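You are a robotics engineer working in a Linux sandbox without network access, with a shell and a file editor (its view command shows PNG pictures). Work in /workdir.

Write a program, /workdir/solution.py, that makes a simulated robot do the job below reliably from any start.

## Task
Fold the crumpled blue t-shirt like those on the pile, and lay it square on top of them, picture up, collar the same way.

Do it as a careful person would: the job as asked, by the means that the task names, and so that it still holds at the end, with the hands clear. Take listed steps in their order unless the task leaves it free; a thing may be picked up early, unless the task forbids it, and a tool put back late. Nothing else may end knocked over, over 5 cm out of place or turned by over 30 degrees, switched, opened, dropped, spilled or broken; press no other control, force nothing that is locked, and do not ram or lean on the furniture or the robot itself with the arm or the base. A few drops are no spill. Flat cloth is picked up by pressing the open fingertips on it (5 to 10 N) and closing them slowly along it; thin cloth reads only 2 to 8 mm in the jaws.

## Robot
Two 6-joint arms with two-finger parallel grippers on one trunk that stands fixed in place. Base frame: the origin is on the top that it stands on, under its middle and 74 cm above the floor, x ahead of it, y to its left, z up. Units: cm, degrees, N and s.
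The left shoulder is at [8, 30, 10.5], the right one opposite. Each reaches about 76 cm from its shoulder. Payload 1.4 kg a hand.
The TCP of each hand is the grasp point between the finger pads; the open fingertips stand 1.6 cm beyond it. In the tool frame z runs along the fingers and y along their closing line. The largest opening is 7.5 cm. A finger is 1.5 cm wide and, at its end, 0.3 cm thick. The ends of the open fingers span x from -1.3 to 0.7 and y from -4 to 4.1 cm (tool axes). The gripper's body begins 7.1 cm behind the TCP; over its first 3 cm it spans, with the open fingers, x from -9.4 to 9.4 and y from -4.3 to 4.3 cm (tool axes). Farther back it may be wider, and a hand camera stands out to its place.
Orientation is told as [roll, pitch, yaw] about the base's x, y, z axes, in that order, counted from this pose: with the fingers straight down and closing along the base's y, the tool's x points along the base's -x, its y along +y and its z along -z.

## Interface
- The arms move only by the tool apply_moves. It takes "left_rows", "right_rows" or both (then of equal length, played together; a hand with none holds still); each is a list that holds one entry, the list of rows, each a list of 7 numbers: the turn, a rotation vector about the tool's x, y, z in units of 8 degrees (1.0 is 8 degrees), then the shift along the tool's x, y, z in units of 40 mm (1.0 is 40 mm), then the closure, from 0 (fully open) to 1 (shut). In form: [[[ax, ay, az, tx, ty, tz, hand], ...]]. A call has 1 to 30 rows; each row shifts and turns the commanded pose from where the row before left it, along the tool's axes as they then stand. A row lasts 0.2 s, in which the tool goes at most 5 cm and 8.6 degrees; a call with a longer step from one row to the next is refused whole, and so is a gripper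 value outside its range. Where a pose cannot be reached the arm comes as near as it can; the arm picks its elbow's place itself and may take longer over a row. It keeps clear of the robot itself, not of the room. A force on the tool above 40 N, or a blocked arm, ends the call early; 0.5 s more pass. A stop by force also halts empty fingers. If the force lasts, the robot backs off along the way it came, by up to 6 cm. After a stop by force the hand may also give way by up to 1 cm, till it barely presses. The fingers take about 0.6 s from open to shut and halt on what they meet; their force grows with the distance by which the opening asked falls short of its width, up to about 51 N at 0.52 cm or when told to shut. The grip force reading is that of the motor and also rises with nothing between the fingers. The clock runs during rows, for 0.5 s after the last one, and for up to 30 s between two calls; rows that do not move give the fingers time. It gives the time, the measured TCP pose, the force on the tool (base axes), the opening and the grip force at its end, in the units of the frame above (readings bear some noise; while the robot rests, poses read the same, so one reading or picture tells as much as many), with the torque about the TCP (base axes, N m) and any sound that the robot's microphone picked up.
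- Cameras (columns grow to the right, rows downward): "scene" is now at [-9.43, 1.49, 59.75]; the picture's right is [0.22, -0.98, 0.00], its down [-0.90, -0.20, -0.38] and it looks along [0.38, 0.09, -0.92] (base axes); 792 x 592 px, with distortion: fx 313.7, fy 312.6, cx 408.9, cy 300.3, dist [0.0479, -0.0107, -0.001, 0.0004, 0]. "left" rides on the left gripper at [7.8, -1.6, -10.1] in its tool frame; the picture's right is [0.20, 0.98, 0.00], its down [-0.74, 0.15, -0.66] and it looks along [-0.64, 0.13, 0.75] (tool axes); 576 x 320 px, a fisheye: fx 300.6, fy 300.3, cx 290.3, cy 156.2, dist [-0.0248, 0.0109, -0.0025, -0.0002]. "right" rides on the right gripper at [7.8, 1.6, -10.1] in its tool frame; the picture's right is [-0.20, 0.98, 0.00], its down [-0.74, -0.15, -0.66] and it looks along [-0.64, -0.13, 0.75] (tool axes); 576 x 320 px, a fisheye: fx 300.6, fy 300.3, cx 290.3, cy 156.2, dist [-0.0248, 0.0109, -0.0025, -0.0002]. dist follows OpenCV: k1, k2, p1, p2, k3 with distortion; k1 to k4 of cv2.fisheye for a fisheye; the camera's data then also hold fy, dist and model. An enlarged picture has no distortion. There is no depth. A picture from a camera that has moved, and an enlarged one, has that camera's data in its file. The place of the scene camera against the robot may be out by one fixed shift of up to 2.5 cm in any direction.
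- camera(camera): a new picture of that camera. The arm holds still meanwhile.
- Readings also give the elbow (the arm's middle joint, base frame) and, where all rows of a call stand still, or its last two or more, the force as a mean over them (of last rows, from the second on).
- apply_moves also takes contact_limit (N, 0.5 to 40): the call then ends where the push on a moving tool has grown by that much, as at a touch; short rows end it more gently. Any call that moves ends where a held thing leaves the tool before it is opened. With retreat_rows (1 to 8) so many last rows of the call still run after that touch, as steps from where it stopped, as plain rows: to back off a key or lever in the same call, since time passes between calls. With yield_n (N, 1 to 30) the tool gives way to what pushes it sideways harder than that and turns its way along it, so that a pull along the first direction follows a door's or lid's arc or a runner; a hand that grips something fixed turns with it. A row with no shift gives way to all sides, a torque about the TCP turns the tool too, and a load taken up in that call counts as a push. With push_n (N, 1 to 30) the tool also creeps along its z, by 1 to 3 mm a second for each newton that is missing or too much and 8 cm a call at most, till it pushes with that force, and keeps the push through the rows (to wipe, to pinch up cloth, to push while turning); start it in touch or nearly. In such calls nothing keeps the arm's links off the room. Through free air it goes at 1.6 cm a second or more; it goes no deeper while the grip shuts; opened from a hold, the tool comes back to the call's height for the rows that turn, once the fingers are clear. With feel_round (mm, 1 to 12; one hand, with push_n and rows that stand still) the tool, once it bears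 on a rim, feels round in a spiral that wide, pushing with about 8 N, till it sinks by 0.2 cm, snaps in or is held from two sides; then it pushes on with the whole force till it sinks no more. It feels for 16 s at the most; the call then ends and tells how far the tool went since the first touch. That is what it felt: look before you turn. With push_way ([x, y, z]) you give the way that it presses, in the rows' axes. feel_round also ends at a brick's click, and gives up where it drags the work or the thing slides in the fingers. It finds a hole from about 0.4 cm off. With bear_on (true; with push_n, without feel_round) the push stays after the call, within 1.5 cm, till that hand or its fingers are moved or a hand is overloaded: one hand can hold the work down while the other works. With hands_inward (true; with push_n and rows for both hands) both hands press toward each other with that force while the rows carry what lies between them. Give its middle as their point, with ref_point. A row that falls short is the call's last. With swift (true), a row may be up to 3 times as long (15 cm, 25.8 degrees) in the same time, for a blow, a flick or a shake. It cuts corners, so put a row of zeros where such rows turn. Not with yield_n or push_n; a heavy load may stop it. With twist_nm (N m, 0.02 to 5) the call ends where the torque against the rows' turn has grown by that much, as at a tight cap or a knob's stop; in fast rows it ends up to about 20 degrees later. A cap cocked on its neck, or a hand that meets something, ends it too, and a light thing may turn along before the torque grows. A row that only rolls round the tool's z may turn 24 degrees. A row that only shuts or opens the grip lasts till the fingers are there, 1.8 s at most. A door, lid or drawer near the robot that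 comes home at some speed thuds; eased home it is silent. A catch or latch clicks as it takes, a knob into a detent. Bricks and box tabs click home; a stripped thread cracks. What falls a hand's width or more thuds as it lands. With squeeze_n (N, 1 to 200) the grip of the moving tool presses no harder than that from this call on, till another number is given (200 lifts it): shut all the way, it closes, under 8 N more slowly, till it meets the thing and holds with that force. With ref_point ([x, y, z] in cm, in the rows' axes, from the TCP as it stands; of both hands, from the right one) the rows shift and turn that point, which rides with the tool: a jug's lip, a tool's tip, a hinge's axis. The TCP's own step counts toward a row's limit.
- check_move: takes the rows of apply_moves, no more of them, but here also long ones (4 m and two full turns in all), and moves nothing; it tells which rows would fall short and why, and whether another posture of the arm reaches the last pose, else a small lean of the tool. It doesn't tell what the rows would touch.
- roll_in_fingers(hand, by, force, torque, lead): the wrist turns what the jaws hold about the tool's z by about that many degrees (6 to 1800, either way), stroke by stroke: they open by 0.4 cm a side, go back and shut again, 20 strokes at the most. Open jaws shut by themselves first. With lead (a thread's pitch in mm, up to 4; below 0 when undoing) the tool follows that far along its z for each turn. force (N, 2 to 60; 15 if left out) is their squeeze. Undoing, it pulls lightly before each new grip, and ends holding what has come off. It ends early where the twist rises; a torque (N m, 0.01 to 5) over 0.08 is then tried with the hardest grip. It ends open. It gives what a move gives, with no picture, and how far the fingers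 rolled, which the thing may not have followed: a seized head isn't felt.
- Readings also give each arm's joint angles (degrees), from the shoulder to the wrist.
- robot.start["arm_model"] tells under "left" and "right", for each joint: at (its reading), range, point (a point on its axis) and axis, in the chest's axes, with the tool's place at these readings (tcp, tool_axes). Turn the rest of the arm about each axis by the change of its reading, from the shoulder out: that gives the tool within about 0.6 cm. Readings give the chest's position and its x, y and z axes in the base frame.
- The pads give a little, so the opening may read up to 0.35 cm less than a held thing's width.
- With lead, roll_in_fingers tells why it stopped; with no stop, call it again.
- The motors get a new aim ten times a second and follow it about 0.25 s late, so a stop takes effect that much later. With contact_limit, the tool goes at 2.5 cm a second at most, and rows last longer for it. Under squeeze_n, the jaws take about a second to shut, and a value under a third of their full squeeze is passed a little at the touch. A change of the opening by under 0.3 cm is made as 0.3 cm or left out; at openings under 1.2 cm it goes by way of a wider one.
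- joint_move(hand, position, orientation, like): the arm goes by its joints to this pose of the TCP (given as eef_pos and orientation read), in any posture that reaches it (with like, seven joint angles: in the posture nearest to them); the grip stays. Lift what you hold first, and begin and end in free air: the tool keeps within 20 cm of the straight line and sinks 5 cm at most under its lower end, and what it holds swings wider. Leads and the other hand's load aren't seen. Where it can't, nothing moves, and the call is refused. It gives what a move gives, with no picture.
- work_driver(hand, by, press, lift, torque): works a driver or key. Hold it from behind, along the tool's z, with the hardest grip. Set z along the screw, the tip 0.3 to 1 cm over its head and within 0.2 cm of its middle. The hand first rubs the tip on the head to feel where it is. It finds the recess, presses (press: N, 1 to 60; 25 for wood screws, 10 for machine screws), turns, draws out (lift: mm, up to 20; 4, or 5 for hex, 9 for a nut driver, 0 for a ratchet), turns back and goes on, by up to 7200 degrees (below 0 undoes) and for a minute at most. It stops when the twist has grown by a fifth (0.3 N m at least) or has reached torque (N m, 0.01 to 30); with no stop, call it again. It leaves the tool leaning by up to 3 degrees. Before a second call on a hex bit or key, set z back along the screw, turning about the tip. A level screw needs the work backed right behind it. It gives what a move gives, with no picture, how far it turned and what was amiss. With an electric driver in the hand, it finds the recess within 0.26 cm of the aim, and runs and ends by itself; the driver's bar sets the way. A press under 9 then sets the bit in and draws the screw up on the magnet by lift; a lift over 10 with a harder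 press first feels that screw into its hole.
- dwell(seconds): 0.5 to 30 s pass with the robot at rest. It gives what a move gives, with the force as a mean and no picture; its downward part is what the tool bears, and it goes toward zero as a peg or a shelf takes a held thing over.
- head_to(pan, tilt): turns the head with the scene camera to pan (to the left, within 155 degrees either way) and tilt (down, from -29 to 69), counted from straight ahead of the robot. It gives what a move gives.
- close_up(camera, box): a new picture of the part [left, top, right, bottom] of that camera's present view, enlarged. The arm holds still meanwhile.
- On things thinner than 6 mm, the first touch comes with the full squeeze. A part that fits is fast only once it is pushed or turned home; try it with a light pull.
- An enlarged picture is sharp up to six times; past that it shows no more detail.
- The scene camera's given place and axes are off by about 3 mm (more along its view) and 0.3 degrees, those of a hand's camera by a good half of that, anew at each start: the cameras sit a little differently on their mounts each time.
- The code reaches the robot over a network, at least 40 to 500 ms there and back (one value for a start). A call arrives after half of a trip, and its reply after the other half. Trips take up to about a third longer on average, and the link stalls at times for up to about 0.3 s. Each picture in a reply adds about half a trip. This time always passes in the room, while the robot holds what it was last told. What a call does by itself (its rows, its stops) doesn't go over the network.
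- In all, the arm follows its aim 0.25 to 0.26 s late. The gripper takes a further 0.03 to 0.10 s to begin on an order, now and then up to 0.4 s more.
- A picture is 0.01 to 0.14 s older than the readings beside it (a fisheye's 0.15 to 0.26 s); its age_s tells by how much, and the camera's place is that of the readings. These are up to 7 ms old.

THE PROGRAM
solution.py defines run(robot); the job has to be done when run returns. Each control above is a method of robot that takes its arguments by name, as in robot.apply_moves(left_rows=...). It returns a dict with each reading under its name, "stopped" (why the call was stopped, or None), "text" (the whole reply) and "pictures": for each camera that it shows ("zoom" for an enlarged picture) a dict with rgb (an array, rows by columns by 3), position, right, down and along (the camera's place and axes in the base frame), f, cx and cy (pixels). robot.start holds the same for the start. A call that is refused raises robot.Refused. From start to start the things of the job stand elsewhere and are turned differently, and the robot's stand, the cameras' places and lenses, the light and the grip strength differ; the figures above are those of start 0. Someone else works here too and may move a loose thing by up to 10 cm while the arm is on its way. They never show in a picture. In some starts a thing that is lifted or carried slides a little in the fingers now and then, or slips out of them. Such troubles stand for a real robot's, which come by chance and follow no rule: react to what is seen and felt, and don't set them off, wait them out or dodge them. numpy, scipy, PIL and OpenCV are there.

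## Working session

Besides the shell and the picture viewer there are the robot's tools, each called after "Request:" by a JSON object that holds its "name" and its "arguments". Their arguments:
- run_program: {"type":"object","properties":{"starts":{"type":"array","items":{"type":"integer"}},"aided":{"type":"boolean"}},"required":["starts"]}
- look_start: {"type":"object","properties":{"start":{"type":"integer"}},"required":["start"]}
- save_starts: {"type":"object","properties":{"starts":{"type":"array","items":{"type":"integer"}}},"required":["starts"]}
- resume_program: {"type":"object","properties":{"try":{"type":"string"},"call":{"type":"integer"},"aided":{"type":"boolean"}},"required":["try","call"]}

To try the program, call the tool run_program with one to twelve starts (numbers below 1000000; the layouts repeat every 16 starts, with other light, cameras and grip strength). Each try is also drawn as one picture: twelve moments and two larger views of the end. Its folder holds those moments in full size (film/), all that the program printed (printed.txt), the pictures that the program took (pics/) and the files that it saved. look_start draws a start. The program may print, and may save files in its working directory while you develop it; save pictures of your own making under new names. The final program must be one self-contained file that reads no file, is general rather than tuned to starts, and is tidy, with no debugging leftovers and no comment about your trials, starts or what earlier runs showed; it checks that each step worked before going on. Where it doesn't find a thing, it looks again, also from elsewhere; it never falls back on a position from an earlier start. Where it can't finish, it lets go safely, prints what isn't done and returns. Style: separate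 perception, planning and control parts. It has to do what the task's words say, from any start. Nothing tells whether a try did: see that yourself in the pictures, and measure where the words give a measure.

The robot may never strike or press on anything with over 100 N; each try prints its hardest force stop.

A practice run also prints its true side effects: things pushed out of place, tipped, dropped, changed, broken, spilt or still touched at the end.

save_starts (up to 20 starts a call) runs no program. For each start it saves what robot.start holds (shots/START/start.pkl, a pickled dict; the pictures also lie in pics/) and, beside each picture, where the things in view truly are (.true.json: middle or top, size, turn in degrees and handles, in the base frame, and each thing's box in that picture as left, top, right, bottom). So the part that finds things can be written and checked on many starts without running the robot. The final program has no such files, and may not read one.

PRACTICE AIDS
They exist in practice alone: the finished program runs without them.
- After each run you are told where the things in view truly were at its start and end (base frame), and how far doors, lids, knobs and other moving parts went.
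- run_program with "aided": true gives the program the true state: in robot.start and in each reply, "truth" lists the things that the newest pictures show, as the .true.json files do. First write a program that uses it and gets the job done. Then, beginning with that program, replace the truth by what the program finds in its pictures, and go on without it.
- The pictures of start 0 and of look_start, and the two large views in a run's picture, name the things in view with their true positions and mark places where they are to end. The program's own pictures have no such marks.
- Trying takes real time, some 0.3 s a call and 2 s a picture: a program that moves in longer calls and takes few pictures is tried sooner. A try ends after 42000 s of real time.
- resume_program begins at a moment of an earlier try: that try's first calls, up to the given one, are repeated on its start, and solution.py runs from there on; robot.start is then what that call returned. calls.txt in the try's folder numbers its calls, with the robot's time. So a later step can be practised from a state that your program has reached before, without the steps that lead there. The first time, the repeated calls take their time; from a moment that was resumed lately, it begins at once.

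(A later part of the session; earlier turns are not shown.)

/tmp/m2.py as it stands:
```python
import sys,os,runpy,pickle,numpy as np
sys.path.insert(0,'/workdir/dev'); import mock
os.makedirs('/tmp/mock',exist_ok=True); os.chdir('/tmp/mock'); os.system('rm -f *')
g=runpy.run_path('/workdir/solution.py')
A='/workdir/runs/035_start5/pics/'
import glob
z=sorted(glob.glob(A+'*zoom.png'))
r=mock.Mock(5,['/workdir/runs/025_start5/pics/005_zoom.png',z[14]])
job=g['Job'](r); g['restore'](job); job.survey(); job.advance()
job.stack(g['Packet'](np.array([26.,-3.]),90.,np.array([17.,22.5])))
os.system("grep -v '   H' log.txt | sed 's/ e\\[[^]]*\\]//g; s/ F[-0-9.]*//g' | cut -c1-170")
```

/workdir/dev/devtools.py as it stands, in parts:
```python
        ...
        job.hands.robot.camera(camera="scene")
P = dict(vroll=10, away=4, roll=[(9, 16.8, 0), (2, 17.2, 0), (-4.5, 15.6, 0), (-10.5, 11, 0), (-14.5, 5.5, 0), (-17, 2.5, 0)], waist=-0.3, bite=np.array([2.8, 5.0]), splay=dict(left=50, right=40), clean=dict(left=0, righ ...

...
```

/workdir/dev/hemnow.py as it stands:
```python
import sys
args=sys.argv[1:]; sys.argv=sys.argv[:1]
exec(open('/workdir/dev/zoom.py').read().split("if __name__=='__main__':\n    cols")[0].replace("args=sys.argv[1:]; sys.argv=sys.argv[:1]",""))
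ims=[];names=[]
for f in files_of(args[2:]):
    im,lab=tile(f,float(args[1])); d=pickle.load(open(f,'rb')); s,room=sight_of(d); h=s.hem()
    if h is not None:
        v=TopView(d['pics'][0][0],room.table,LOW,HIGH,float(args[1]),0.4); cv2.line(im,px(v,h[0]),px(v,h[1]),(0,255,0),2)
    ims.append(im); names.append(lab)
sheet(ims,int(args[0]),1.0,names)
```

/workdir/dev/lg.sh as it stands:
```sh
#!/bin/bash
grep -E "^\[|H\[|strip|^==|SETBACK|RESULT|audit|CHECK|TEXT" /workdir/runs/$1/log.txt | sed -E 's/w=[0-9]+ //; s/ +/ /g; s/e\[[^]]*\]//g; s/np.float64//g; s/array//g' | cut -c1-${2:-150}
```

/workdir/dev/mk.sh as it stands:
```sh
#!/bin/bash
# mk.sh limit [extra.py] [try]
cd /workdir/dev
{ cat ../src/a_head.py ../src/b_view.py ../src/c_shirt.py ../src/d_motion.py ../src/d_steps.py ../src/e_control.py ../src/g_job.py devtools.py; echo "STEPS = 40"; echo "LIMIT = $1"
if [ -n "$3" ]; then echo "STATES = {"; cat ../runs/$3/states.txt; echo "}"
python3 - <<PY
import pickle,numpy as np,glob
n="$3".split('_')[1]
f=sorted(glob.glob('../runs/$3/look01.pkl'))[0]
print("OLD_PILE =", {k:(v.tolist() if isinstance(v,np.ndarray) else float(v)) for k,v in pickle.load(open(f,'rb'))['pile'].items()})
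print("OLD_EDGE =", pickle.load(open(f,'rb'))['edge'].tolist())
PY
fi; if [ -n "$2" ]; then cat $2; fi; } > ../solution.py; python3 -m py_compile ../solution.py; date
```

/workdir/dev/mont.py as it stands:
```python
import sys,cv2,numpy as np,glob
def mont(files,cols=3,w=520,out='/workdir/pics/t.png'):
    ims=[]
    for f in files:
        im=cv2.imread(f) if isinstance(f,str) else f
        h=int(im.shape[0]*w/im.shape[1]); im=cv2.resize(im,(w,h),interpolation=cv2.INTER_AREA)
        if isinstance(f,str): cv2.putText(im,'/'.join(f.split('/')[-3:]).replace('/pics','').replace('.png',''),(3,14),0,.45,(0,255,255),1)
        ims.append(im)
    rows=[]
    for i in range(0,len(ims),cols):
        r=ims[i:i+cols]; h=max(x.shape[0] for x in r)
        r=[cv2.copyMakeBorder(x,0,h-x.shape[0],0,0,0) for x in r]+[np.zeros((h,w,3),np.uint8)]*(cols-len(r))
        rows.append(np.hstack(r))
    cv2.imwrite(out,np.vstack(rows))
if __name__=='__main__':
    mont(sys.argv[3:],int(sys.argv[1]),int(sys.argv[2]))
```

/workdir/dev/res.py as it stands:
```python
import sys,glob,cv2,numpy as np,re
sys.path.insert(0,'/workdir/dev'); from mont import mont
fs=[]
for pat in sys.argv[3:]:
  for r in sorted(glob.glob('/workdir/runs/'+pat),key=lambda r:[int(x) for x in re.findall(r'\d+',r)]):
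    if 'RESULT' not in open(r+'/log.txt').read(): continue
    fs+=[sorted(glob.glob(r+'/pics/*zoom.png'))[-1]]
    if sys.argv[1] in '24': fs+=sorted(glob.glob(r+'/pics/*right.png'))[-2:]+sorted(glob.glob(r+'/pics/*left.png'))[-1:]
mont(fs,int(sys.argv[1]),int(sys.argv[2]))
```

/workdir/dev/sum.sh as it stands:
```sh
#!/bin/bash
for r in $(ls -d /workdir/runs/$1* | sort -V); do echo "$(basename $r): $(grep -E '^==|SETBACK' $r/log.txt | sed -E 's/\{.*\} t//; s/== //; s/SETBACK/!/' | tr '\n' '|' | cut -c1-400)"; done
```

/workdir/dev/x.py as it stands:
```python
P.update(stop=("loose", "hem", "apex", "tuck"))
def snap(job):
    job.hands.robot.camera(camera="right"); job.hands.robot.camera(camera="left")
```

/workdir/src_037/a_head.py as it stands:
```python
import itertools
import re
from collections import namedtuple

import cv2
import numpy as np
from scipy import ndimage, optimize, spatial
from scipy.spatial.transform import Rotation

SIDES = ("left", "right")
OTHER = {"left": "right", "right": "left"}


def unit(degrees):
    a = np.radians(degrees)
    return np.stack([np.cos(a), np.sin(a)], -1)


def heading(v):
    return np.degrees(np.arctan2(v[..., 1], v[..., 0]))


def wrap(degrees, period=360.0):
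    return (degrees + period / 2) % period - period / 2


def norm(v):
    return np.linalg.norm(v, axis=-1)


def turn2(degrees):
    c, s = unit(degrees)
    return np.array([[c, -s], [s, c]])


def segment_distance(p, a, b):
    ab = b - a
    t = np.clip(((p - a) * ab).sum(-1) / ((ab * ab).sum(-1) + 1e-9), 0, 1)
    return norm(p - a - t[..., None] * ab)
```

```bash
cd /workdir; sed -i 's/splay=dict(left=50, right=40), clean=dict(left=0, right=0)/splay=dict(left=45, right=32), clean=dict(left=0, right=5)/' dev/devtools.py; bash dev/mk.sh 200 x.py 035_start5; python3 /tmp/m2.py 2>&1 | tail -30
```

```text
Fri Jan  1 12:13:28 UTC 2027
[park>move] t=2.4 w=0 | l [25.5 29.1 20.5] a[ 0 20  0] w4.0 | r [ 25.5 -29.1  20.5] a[ 0 20  0] w4.0 
[survey] t=2.4 w=0 | l [25.5 29.1 20.5] a[ 0 20  0] w4.0 | r [ 25.5 -29.1  20.5] a[ 0 20  0] w4.0 
[survey] t=2.4 w=0 | l [25.5 29.1 20.5] a[ 0 20  0] w4.0 | r [ 25.5 -29.1  20.5] a[ 0 20  0] w4.0 
   strip [ -8.2   8.2 -27.1  16.4   1.2]
== 1 strip {'right': (array([19.9,  4.5]), array([-1.4, 42. ,  0. ])), 'left': (array([31.9,  4.2]), array([ -1.4, -10. ,   0. ]))} t 2.4
[press_and_close>move] t=5.6 w=1 | l [31.9  4.2  2.4] a[ -1 -10   0] w7.0 | r [19.9  4.5  2.4] a[-1 42  0] w7.0 
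[pinch>press_and_close] t=8.4 w=1 | l [31.9  4.2 -0.9] a[ -1 -10   0] w0.3 | r [19.9  4.5 -0.9] a[-1 42  0] w0.3 
[halve>move] t=11.4 w=1 | l [32.6 13.5 17.4] a[  6  -1 -16] w0.3 | r [19.8 13.9 17.4] a[ 3 44  4] w0.3 
[halve>move] t=16.0 w=2 | l [ 31.9 -13.5   2.6] a[ 7  0 -6] w0.3 | r [ 19.1 -13.1   2.6] a[-5 47  0] w0.3 
[halve>release] t=17.4 w=2 | l [ 31.9 -13.5   2.9] a[ 7  0 -6] w3.0 | r [ 19.1 -13.1   2.9] a[-5 47  0] w3.0 
[halve>move] t=19.2 w=2 | l [ 31.8 -17.5   3.9] a[  9   3 -14] w3.0 | r [ 19.  -17.1   3.9] a[-5 47  0] w3.0 
[park>move] t=23.2 w=2 | l [25.5 29.1 20.5] a[ 0 20  0] w4.0 | r [ 25.5 -29.1  20.5] a[ 0 20  0] w4.0 
== 1 packet {'left': (array([31.7,  3.2]), array([-45.,   0., -28.])), 'right': (array([20.3,  3.2]), array([ 58.,   5., -28.]))} t 23.2
[clamp>move] t=26.4 w=2 | l [33.9  5.5  3.6] a[-45   1 -29] w6.5 | r [17.6  4.9  3.6] a[ 59   8 -27] w6.5 
[stack>clamp] t=30.2 w=2 | l [31.7  3.2 -0.6] a[-45   0 -28] w0.3 | r [20.3  3.3 -0.6] a[ 58   5 -28] w0.3 
   audit trouble 0.6 at row 0 of 13
[stack>move] t=34.0 w=3 | l [32.3 -4.8 23. ] a[-40  22 -24] w0.3 | r [19.7 -4.7 23. ] a[ 61  21 -17] w0.3 
[stack>move] t=38.2 w=3 | l [57.4 22.5 23.7] a[  2  36 -22] w0.3 | r [47.4 14.8 23.7] a[102  23 -47] w0.3 
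[stack>move] t=42.2 w=3 | l [48.8 33.6  5.5] a[ -3  10 -35] w0.3 | r [38.8 25.8  5.5] a[103  19 -41] w0.3 
[stack>unclamp] t=44.2 w=3 | l [49.  36.9  7.4] a[ -3  10 -35] w4.0 | r [35.4 25.1  7.6] a[103  19 -41] w4.0 
   audit trouble 2.9 at row 0 of 18
[park>move] t=48.6 w=4 | l [25.5 29.1 20.5] a[ 0 20  0] w4.0 | r [ 25.5 -29.1  20.5] a[ 0 20  0] w4.0 
```

Request:
{"name": "resume_program", "arguments": {"try": "035_start5", "call": 88, "aided": true}}

```text
start 5: the program ran to its end; ended at 215 s after 56 calls; force stops 0; side effects: none; picture: runs/038_start5/film.png
truly, at the start (base frame, cm): blue t-shirt middle [27.2, 3.4, 2.4], its own corners (two of the hem, then the upper outer ends) [[26.1, 0.6, 0.1], [28.3, 1.7, 0.1], [28.2, 8.8, 0.1], [32.9, -2.6, 0.7]], the middle of its top edge [22.3, 6.9, 1.0], 24% lying open; folded blue t-shirt middle [46.2, 25.2, 3.1], turned 46.0 degrees; folded blue t-shirt middle [46.9, 25.7, 1.0], turned 44.0 degrees
truly, at the end (base frame, cm): blue t-shirt middle [47.3, 19.6, 5.6], its own corners (two of the hem, then the upper outer ends) [[39.5, 25.8, 4.3], [38.0, 17.2, 0.2], [58.6, 26.0, 2.3], [45.4, 22.6, 4.3]], the middle of its top edge [44.7, 32.0, 4.3], 30% lying open; folded blue t-shirt middle [47.4, 24.5, 3.1], turned 37.0 degrees; folded blue t-shirt middle [48.5, 26.8, 1.0], turned 38.0 degrees
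```

```bash
cd /workdir; bash dev/lg.sh 038_start5 170 | tail -42; ls runs/038_start5/pics | grep png | tr '\n' ' '; python3 dev/mont.py 4 400 $(ls runs/038_start5/pics/*.png | tail -n +5)
```

```text
== 1 strip {'right': (([19.8, 4.5]), ([-1.5, 42. , 0. ])), 'left': (([32. , 4.2]), ([ -1.5, -10. , 0. ]))} t 151.5
[press_and_close>move] t=157.7 | l [32.1 4.1 3.1]  a[ -1 -10 0] F1.1 w6.83 | r [20. 4.7 3. ]  a[-1 42 0] F1.1 w6.85 
 H[[24.3,-16.5,0.2],[30.1,-18.0,0.2]] S[[29.2,15.1,1.5],[29.1,14.5,0.1]] N[27.1,25.6,0.2] open 0.5 top 3.1
[pinch>press_and_close] t=160.3 | l [31.7 4.4 0.4]  a[ -1 -10 0] F6.1 w0.55 | r [20.7 6. 1.4]  a[-1 42 0] F7.9 w0.55 
 H[[22.9,-13.2,0.2],[30.5,-15.0,0.2]] S[[29.8,13.8,1.6],[29.6,13.3,0.1]] N[29.0,23.1,0.2] open 0.44 top 3.7
 CHECK right hand would fall short: row 9, 10 (row 9: the arm would meet the other arm; short by 0.3 cm and 0.0 degrees; no clear posture reaches the last pose from here;
[halve>move] t=163.6 | l [32.5 13.8 16.8]  a[ 13 -2 -15] F-1.1 w0.55 | r [19.9 13.7 17.6]  a[11 45 8] F-3.4 w0.45 
 H[[23.0,5.2,0.2],[30.8,4.7,0.2]] S[[27.5,11.9,4.1],[25.9,9.5,2.3]] N[29.5,20.4,0.2] open 0.21 top 19.0
[halve>move] t=168.7 | l [ 31.7 -13.6 2.9]  a[ 9 -1 -7] F-1.0 w0.55 | r [ 19.2 -12.7 3. ]  a[-2 44 0] F1.2 w0.45 
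 H[[21.0,2.5,0.4],[29.9,2.6,0.5]] S[[26.2,-1.5,1.6],[24.1,-1.4,0.5]] N[27.0,4.3,0.2] open 0.26 top 4.8
[halve>release] t=174.9 | l [ 31.9 -13.7 3.2]  a[ 9 -1 -7] F0.6 w3.05 | r [ 19.1 -13.1 3. ]  a[-2 44 0] F-1.4 w3.05 
 H[[20.9,2.5,0.4],[29.9,2.6,0.4]] S[[26.2,-1.5,1.5],[24.1,-1.4,0.5]] N[27.0,4.4,0.2] open 0.27 top 4.4
[halve>move] t=176.7 | l [ 31.6 -16.9 2.9]  a[ 11 1 -14] F0.5 w3.05 | r [ 19. -16.8 4.2]  a[-2 44 0] F0.9 w3.05 
 H[[21.1,2.5,0.4],[30.5,2.2,1.0]] S[[26.4,-1.9,1.5],[24.2,-1.5,0.5]] N[27.9,3.7,0.4] open 0.28 top 3.9
[park>move] t=181.1 | l [25.7 29.1 20.4]  a[ 0 20 0] F-1.8 w4.03 | r [ 25.5 -29.1 20.2]  a[ 0 20 0] F-3.1 w4.05 
 H[[21.1,2.5,0.4],[30.5,2.3,0.9]] S[[26.4,-1.9,1.5],[24.2,-1.5,0.5]] N[27.8,3.7,0.2] open 0.29 top 3.9
== 2 packet {'left': (([32.7, 0.2]), ([-46.6, 0. , -28. ])), 'right': (([18.7, 0.6]), ([ 56.4, 5. , -28. ]))} t 181.1
[clamp>move] t=185.4 | l [35.1 2.3 4.2]  a[-46 1 -28] F0.7 w6.4 | r [15.9 2.5 4.1]  a[ 56 5 -28] F1.3 w6.35 
 H[[21.1,2.5,0.4],[30.5,2.3,0.9]] S[[26.4,-1.9,1.5],[24.2,-1.5,0.5]] N[27.8,3.7,0.2] open 0.29 top 3.9
[stack>clamp] t=189.0 | l [33.2 0.6 0.4]  a[-47 0 -28] F5.9 w0.2 | r [18.4 0.9 0.5]  a[ 56 5 -28] F6.5 w0.47 
 H[[21.8,2.0,0.4],[29.9,2.2,0.9]] S[[26.6,-2.3,1.4],[24.5,-2.1,0.6]] N[27.8,3.8,0.2] open 0.26 top 4.0
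 CHECK right hand would fall short: row 7 (row 7: the arm would meet the other arm; short by 1.1 cm and 1.0 degrees; another posture of the arm reaches the last pose)
[stack>move] t=194.0 | l [33. -7.8 23.2]  a[-44 25 -25] F-2.0 w0.2 | r [17.9 -7.3 22.4]  a[ 60 22 -16] F-2.1 w0.47 
 H[[18.9,-5.5,21.2],[10.9,-6.9,2.3]] S[[38.9,-8.7,6.2],[20.8,-6.4,14.8]] N[27.2,-4.5,21.6] open 0.16 top 24.6
[stack>move] t=199.7 | l [58.2 23. 22.9]  a[ -6 41 -12] F-0.5 w0.2 | r [46. 13.8 23.7]  a[ 97 25 -44] F-2.3 w0.47 
 H[[45.1,15.2,21.6],[39.3,19.3,4.2]] S[[60.9,25.0,6.1],[46.1,17.1,14.5]] N[51.7,20.9,22.5] open 0.17 top 25.3
[stack>move] t=204.4 | l [50.3 34.3 6.9]  a[ -3 11 -34] F-0.5 w0.2 | r [38.9 25.3 6.4]  a[101 18 -41] F2.8 w0.45 
 H[[39.6,26.1,4.2],[38.0,17.2,0.2]] S[[59.0,26.1,2.5],[45.5,22.7,4.3]] N[44.2,32.1,4.3] open 0.29 top 11.2
[stack>unclamp] t=206.2 | l [50.2 35.4 7.6]  a[ -3 11 -34] F-0.4 w4.0 | r [35.6 25.2 6.3]  a[101 18 -41] F1.5 w4.0 
 H[[39.5,25.9,4.3],[38.0,17.2,0.2]] S[[58.6,26.0,2.3],[45.4,22.6,4.2]] N[44.7,32.0,4.3] open 0.29 top 10.6
 TEXT ['left hand out of reach, approached as far as the arm can: row 5 (row 5: joint 4 at its end (1 is at the shoulder); short by 1.4 cm and 0.0 degrees)'] [-19.1, 53.3
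SETBACK a pose was out of reach
[let_go>release] t=207.4 | l [50. 35.4 7.7]  a[ -4 12 -33] F-0.6 w4.0 | r [35.6 25.1 6.1]  a[102 17 -41] F-1.1 w4.0 
 H[[39.5,25.8,4.3],[38.0,17.2,0.2]] S[[58.6,26.0,2.3],[45.4,22.6,4.3]] N[44.7,32.0,4.3] open 0.29 top 10.6
 audit trouble 0.7 at row 0 of 18
[park>move] t=212.9 | l [25.8 29.3 20.5]  a[ 0 20 0] F0.4 w4.0 | r [ 25.3 -29.3 20.5]  a[ 0 20 0] F2.1 w4.0 
 H[[39.5,25.8,4.3],[38.0,17.2,0.2]] S[[58.6,26.0,2.3],[45.4,22.6,4.3]] N[44.7,32.0,4.3] open 0.3 top 10.6
[run>let_go] t=213.8 | l [25.8 29. 20.5]  a[ 0 20 0] F0.7 w4.0 | r [ 25.3 -29.3 20.5]  a[ 0 20 0] F1.1 w4.0 
 H[[39.5,25.8,4.3],[38.0,17.2,0.2]] S[[58.6,26.0,2.3],[45.4,22.6,4.3]] N[44.7,32.0,4.3] open 0.3 top 10.6
[run>let_go] t=214.6 | l [25.7 29. 20.6]  a[ 0 20 0] F0.1 w4.0 | r [ 25.5 -29.2 20.3]  a[ 0 20 0] F-2.2 w4.0 
 H[[39.5,25.8,4.3],[38.0,17.2,0.2]] S[[58.6,26.0,2.3],[45.4,22.6,4.3]] N[44.7,32.0,4.3] open 0.3 top 10.6
== 3 loose {'right': (([52.2, 12.9]), ([69.2, 40. , 0. ]))} t 214.6
116_scene.png 117_zoom.png 118_zoom.png 119_zoom.png 120_zoom.png 129_right.png 130_left.png 133_right.png 134_left.png 141_zoom.png 142_zoom.png 147_right.png 148_left.png 152_right.png 153_left.png 157_right.png 158_left.png 161_right.png 162_left.png 170_zoom.png 171_zoom.png 
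```

View /workdir/pics/t.png

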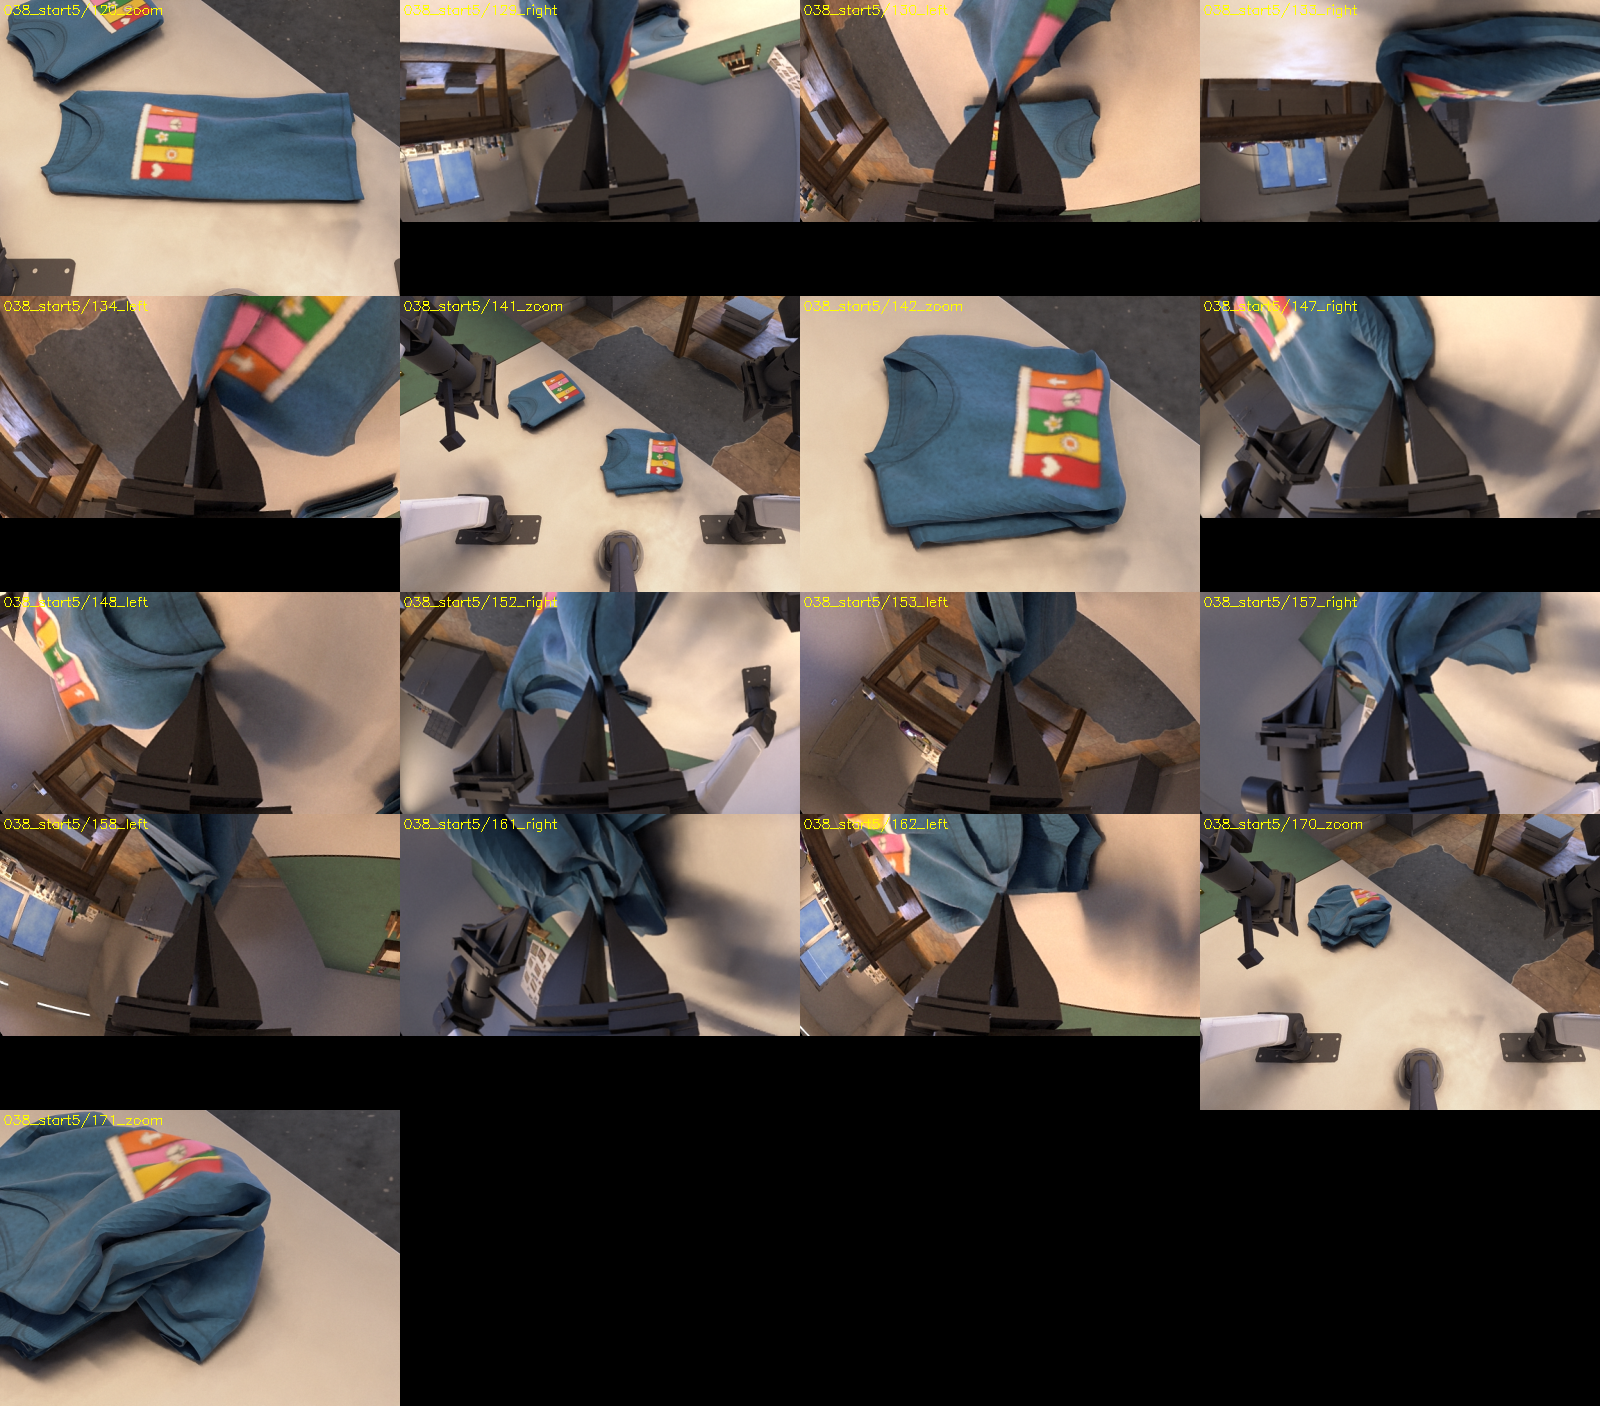

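```bash
cd /workdir; for r in runs/035_start*; do echo $r $(grep -oE "t=[0-9.]+ w=[0-9]+" $r/log.txt | tail -1) $(stat -c %y $r/log.txt | cut -c12-19); done; for r in runs/035_start* runs/036* runs/037* runs/038*; do grep -A12 -E "^== [0-9]+ strip" $r/log.txt | grep -E "^\[pinch" | head -1 | sed -E "s/ +/ /g; s/^.*w=[0-9]+/$(basename $r)/"; done; echo; for r in runs/035_start*; do grep -A12 -E "^== [0-9]+ tuck" $r/log.txt | grep -E "^\[pinch" | sed -E "s/ +/ /g; s/^.*w=[0-9]+/$(basename $r)/"; done
```

```text
runs/035_start0 t=182.8 w=2590 08:44:53
runs/035_start1 t=336.0 w=6330 09:47:09
runs/035_start11 t=259.9 w=3673 09:02:56
runs/035_start12 t=347.1 w=6349 09:47:10
runs/035_start15 t=336.6 w=5967 09:41:04
runs/035_start2 t=237.9 w=3647 09:02:03
runs/035_start3 t=353.8 w=6640 09:52:24
runs/035_start4 t=352.7 w=6551 09:50:34
runs/035_start5 t=373.4 w=6699 09:52:58
runs/035_start7 t=351.5 w=5936 09:40:17
runs/035_start8 t=244.0 w=3747 09:04:00
runs/035_start9 t=202.1 w=2977 08:50:54
035_start0 | l [26.7 0.1 0.5] e[ 0. -0.4 1.5] a[ -1 -10 0] F4.5 w0.42 | r [16.3 1.6 1. ] e[1. 1.1 1.9] a[-21 33 0] F8.0 w0.67 
035_start11 | l [29.6 -2.6 0.5] e[-0.2 -0.4 1.5] a[ -5 -13 0] F4.1 w0.42 | r [17.8 -1.1 0.4] e[-0. 0.4 1.3] a[-15 26 0] F7.7 w0.47 
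035_start15 | l [31.4 3.7 0.5] e[ 0.1 -0.1 1.4] a[ -2 -10 0] F6.2 w0.6 | r [19.8 4.5 0.6] e[0.7 0.2 1.5] a[-3 42 0] F4.4 w0.4 
035_start2 | l [30. -0.2 0.6] e[ 0. -0.6 1.5] a[ 4 -11 0] F5.4 w0.56 | r [16.3 1.2 0.9] e[0.4 1.8 1.7] a[-9 17 0] F9.7 w0.73 
035_start5 | l [31.7 3.5 0.5] e[-0.2 0.2 1.4] a[ -1 -10 0] F6.2 w0.62 | r [20.7 5.2 1.4] e[1. 1.7 2.3] a[-3 41 0] F5.8 w0.57 
035_start8 | l [31.8 4.7 0.6] e[-0.3 -0.3 1.6] a[ -2 -10 0] F5.7 w0.51 | r [20.9 5.8 1.1] e[0.7 0.7 2.1] a[-2 42 0] F8.0 w0.62 
035_start9 | l [35. 5.7 0.2] e[-0. -0.3 1.2] a[ -1 -10 0] F3.3 w0.4 | r [23. 7.5 1.1] e[0.9 1.1 2.1] a[-1 42 0] F6.8 w0.53 
036_start5 | l [31.7 3.5 0.4] e[-0.2 0.1 1.4] a[ -1 -10 0] F4.8 w0.55 | r [20.6 5.2 1.4] e[0.9 1.6 2.3] a[-3 41 0] F7.1 w0.57 
037_start5 | l [31.8 3.3 0.5] e[-0.1 -0.1 1.4] a[ -1 -10 0] F5.7 w0.57 | r [20.6 5.1 1.4] e[1. 1.6 2.3] a[-3 41 0] F7.2 w0.57 
038_start5 | l [31.7 4.4 0.4] e[-0.2 0.1 1.4] a[ -1 -10 0] F6.1 w0.55 | r [20.7 6. 1.4] e[1. 1.6 2.3] a[-1 42 0] F7.9 w0.55 

035_start0 | l [21.1 16. 0.4] e[ 0.9 -0.3 1.1] a[-103 0 0] F9.6 w0.32 | r [ 23.2 -21.3 0.3] e[0.5 0.2 1. ] a[84 0 0] F9.3 w0.48 
035_start0 | l [27.5 20.4 0.3] e[ 0. -0.1 1. ] a[-88 0 0] F9.7 w0.48 | r [ 28.8 -17.6 0.3] e[ 0. -0. 1.1] a[107 0 0] F10.0 w0.19 
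035_start11 | l [27.8 20.4 0.1] e[ 0.6 -0.4 0.9] a[-108 0 0] F8.6 w0.44 | r [ 26.5 -17.3 0.3] e[-0.1 0.2 1.1] a[79 0 0] F8.3 w0.34 
035_start11 | l [31.3 18.1 0.1] e[ 0. -0.2 0.9] a[-92 0 0] F6.2 w0.39 | r [ 29.7 -19. 0.2] e[-0.1 0.3 1. ] a[103 0 0] F7.1 w0.18 
035_start15 | l [29.1 20.6 0.2] e[ 0.8 -0.3 1. ] a[-111 0 0] F9.2 w0.33 | r [ 25.9 -17.4 0.1] e[-0. 0.1 0.9] a[76 0 0] F8.8 w0.32 
035_start15 | l [34.6 24. 2.6] e[ 2.1 -0.1 2.8] a[-92 0 0] F17.2 w0.0 | r [ 31.2 -14.1 0.1] e[0.2 0.1 0.9] a[103 0 0] F8.0 w0.34 
035_start15 STOP stopped in row 10 (left hand): the force on the tool passed its limit at 59 N (the readings are from after the stop); the commanded pose is now the measured one | l [33.2 23.8 0.3] e[ 0.9 -0.1 1.1] a[-92 0 0] F1.1 w0.0 | r [ 31.2 -14.1 0.2] e[ 0.2 -0. 1. ] a[103 0 0] F0.9 w0.34 
035_start15 | l [32. 24.1 0.2] e[-0.1 0.1 1. ] a[-92 0 0] F8.8 w0.33 | r [ 30.9 -14.3 0.1] e[ 0.1 -0.1 0.9] a[103 0 0] F6.0 w0.34 
035_start2 | l [23.5 17.1 0.1] e[ 0.4 -0.1 0.8] a[-107 0 0] F7.2 w0.49 | r [ 23.7 -21.1 0.2] e[ 0.3 -0. 0.9] a[80 0 0] F8.4 w0.3 
035_start2 | l [29.6 20.4 1.2] e[1. 0. 2.] a[-87 0 0] F14.1 w0.0 | r [ 31.2 -17.3 0.2] e[ 0.4 -0.2 1. ] a[108 0 0] F6.5 w0.3 
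035_start2 | l [30.7 20.8 1. ] e[2.2 0.7 2.3] a[-87 0 0] F14.9 w0.0 | r [ 31.2 -17.3 0.2] e[ 0.4 -0.2 1. ] a[108 0 0] F6.5 w0.3 
035_start2 | l [31.4 20.9 0.9] e[3.1 0.9 2.7] a[-87 0 0] F16.8 w0.0 | r [ 31.2 -17.3 0.2] e[ 0.4 -0.2 1. ] a[108 0 0] F6.5 w0.3 
035_start2 | l [30.9 20.4 1.2] e[2. 0.2 1.9] a[-88 0 0] F12.8 w0.0 | r [ 31. -17.3 0.2] e[ 0.6 -0. 1. ] a[107 0 0] F6.3 w0.3 
035_start2 | l [31.6 20.4 1. ] e[2.9 0.3 2.3] a[-88 0 0] F14.0 w0.0 | r [ 31. -17.3 0.2] e[ 0.6 -0. 1. ] a[107 0 0] F6.6 w0.3 
035_start2 STOP stopped in row 10 (left hand): the force on the tool passed its limit at 51 N (the readings are from after the stop); the commanded pose is now the measured one | l [31. 20.2 0. ] e[2.4 0.1 1.8] a[-88 0 0] F1.0 w0.0 | r [ 31.1 -17.5 0.3] e[ 0.7 -0.1 1.1] a[107 0 0] F1.2 w0.3 
035_start2 | l [28. 20.2 0. ] e[-0.2 0.1 0.8] a[-86 0 0] F8.4 w0.26 | r [ 31.1 -17.9 0.2] e[ 0.3 -0.3 1. ] a[109 0 0] F6.2 w0.3 
035_start5 | l [27.9 20.1 0.2] e[ 0.9 -0.3 0.9] a[-108 0 0] F8.7 w0.4 | r [ 26.6 -17.8 0.3] e[0.6 0.2 1. ] a[79 0 0] F9.2 w0.28 
035_start5 | l [33. 22.7 0.2] e[ 0.1 -0.2 1. ] a[-92 0 0] F8.2 w0.3 | r [ 32.3 -15. 0.3] e[0.8 0.3 1.2] a[103 0 0] F7.7 w0.25 
035_start7 | l [26.7 21.2 0.3] e[ 0.9 -0.3 1. ] a[-107 0 0] F8.2 w0.27 | r [ 25.9 -16.5 0.1] e[0.1 0.2 0.9] a[80 0 0] F6.2 w0.3 
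035_start8 | l [29.3 20.4 0.1] e[-0. -0.1 0.9] a[-111 0 0] F9.2 w0.32 | r [ 26.9 -17.5 0.2] e[ 0.3 -0. 0.9] a[76 0 0] F7.2 w0.3 
035_start8 | l [33.3 24.1 0.1] e[-0.2 -0.1 0.9] a[-91 0 0] F6.5 w0.27 | r [ 33. -13.1 0.2] e[0.6 0.2 1.1] a[104 0 0] F5.2 w0.35 
035_start9 | l [25. 20.8 0.2] e[ 1. -0.3 0.9] a[-106 0 0] F7.0 w0.27 | r [ 24.9 -17.5 0.2] e[0.3 0.2 0.9] a[81 0 0] F8.8 w0.34 
035_start9 | l [35.4 25.9 0.1] e[0.2 0. 1. ] a[-91 0 0] F5.6 w0.29 | r [ 35.1 -12.4 0.2] e[0.4 0.1 1. ] a[104 0 0] F5.7 w0.21 
```

```bash
cd /workdir; bash dev/sum.sh 035; python3 dev/res.py 3 500 '035_*' '030_*'
```

```text
035_start0: 1 loose  4.7|2 tail  27.3|3 hem  53.8|4 tuck  84.6|5 tuck  111.7|6 strip  134.0|7 done  163.4|
035_start1: 1 loose  4.0|2 tail  24.6|3 hem  53.6|4 loose  82.2|5 tail  102.1|6 tail  127.9|7 apex  150.0|8 apex  187.2|9 loose  214.4|10 tail  232.7|11 apex  254.4|12 apex  297.2|13 end  336.0|
035_start2: 1 loose  4.3|2 tail  25.0|3 hem  53.0|4 tuck  80.8|5 tuck  109.6|! the fingers caught no cloth|6 tuck  135.9|! stopped in row 10 (left hand): the force on the tool passed its limit at 51 N (the readings are from after the stop); the commanded pose is now the measured one|7 tuck  163.9|8 strip  188.0|9 done  221.7|
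035_start3: 1 loose  5.1|2 tail  29.2|3 apex  61.8|4 apex  97.0|5 loose  135.9|! the fingers caught too many layers|6 loose  156.3|7 tail  175.7|8 apex  204.1|9 apex  237.5|10 loose  270.9|11 tail  292.1|12 apex  324.3|13 end  353.8|
035_start4: 1 loose  3.9|2 tail  24.5|! stopped in row 8 (left hand): the held thing left the tool; the commanded pose is now the measured one|3 loose  43.2|4 tail  60.1|5 apex  85.0|6 hem  119.0|7 loose  148.3|8 tail  165.7|9 apex  196.0|10 apex  224.3|11 loose  265.9|! the fingers caught too many layers|12 loose  281.2|13 tail  298.3|14 tail  324.7|15 end  352.7|
035_start5: 1 loose  3.8|2 tail  24.5|3 apex  46.5|4 hem  76.1|5 tuck  105.2|6 tuck  129.3|7 strip  149.1|! a pose was out of reach|8 loose  169.9|9 tail  188.1|10 tail  210.7|11 apex  238.5|12 apex  276.9|13 loose  305.0|14 tail  325.0|15 tail  346.4|16 end  373.4|
035_start7: 1 loose  4.4|2 tail  26.2|3 apex  52.6|4 hem  80.0|5 tuck  110.6|6 loose  136.1|7 tail  157.3|8 apex  183.2|9 apex  211.4|10 loose  238.8|11 tail  258.2|12 tail  282.4|! the left hand holds nothing|13 loose  303.4|14 tail  320.8|15 end  351.5|
035_start8: 1 loose  5.0|2 tail  29.7|3 apex  55.6|4 hem  92.2|5 tuck  124.5|6 tuck  157.9|7 strip  181.3|8 done  221.0|
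035_start9: 1 loose  4.2|2 tail  25.8|3 apex  48.8|4 hem  76.7|5 tuck  106.8|6 tuck  132.1|7 strip  152.7|8 done  183.6|
035_start11: 1 loose  5.6|2 tail  33.0|3 apex  63.4|4 hem  104.2|5 tuck  139.2|6 tuck  170.2|7 strip  200.2|8 done  235.5|
035_start12: 1 loose  4.2|! the fingers caught too many layers|2 loose  24.7|3 tail  43.4|4 hem  70.6|5 loose  101.2|6 tail  121.3|7 apex  142.6|! stopped in row 2 (right hand): the held thing left the tool; the commanded pose is now the measured one|8 loose  167.8|9 tail  187.2|10 tail  209.1|11 hem  232.9|12 loose  262.9|13 tail  282.2|14 hem  311.2|15 end  347.1|
035_start15: 1 loose  4.4|2 tail  26.8|3 apex  50.0|4 apex  78.3|5 hem  109.7|6 tuck  139.2|7 tuck  165.3|! stopped in row 10 (left hand): the force on the tool passed its limit at 59 N (the readings are from after the stop); the commanded pose is now the measured one|8 tuck  186.3|9 strip  208.4|! a pose was out of reach|10 loose  230.3|11 tail  255.4|12 tail  278.1|13 hem  307.0|14 end  336.6|
```

View /workdir/pics/t.png

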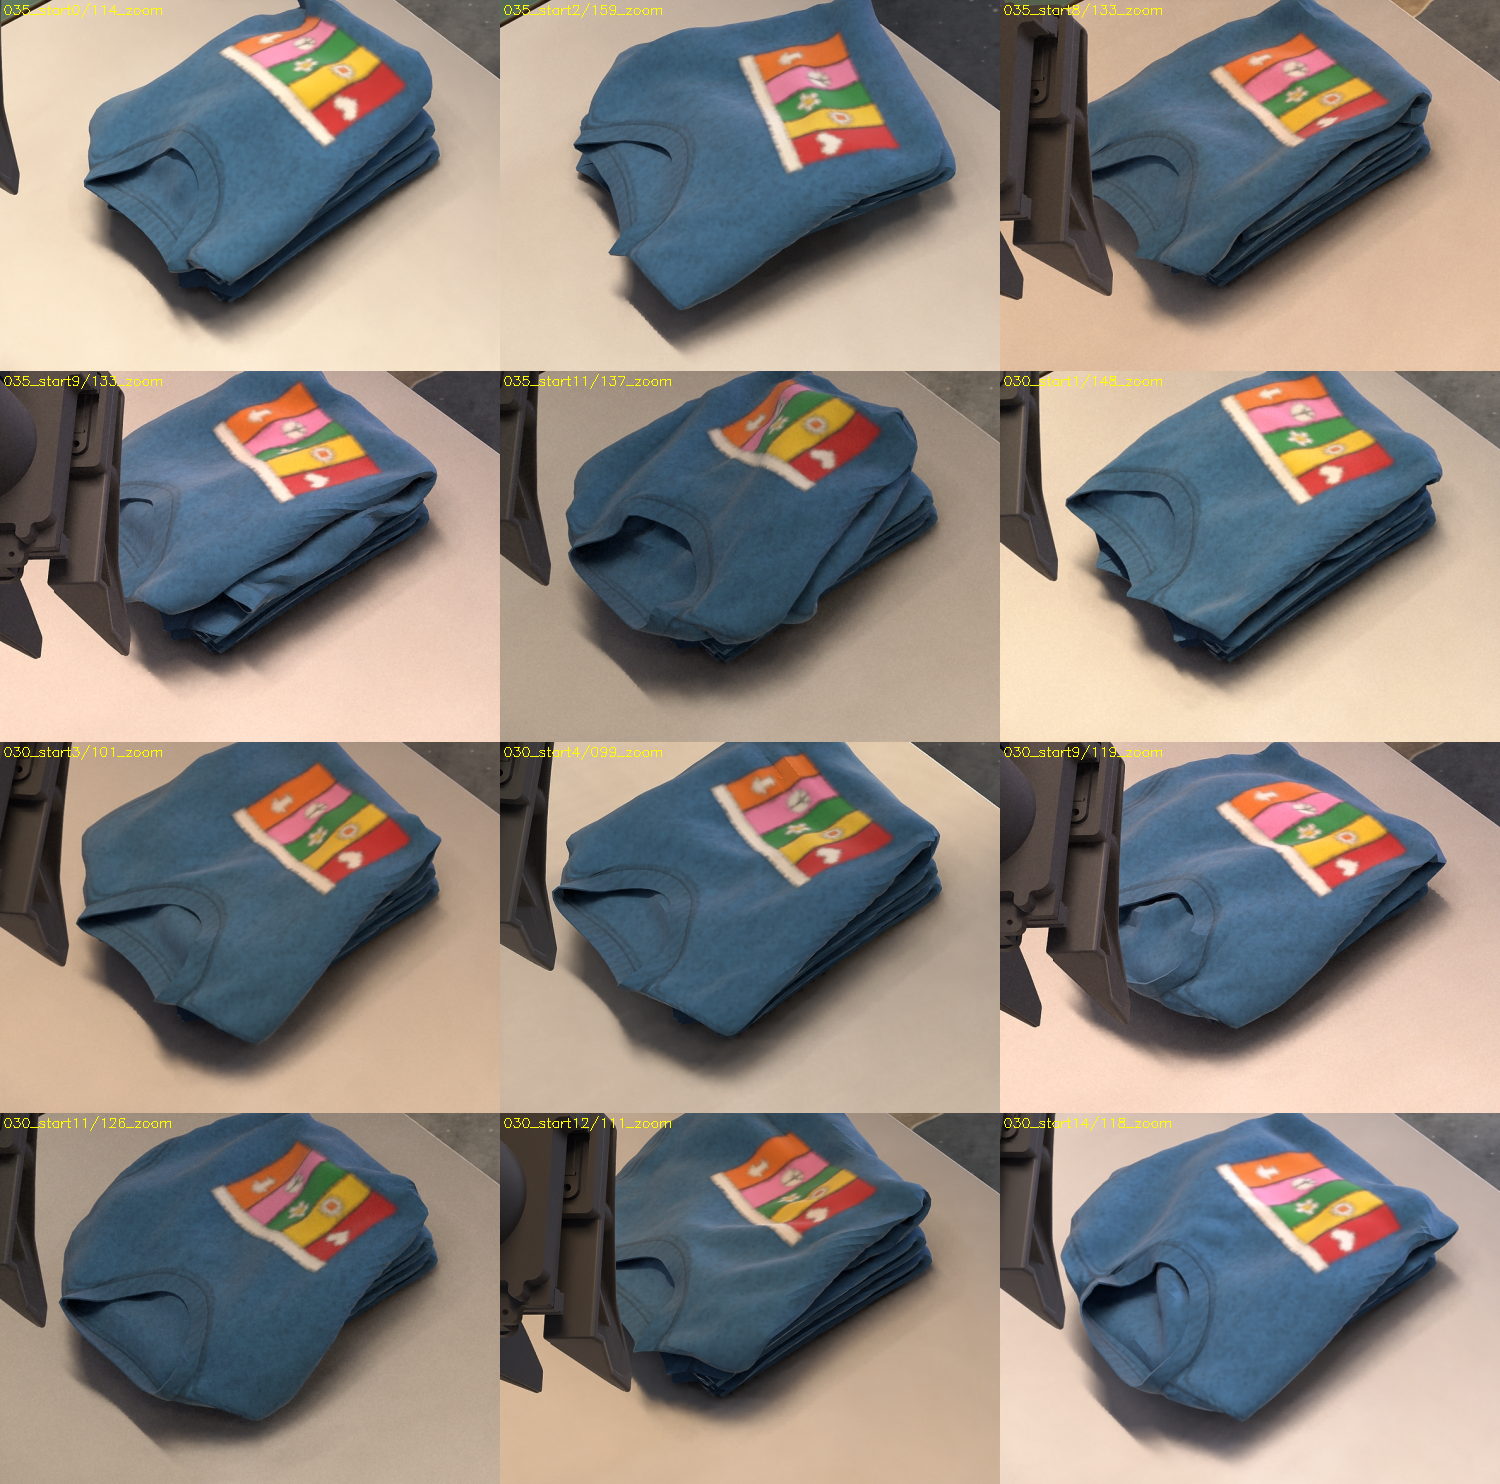

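```bash
cd /workdir; python3 dev/hemnow.py 5 4.2 035_start1 035_start3
```

```text
(no output)
```

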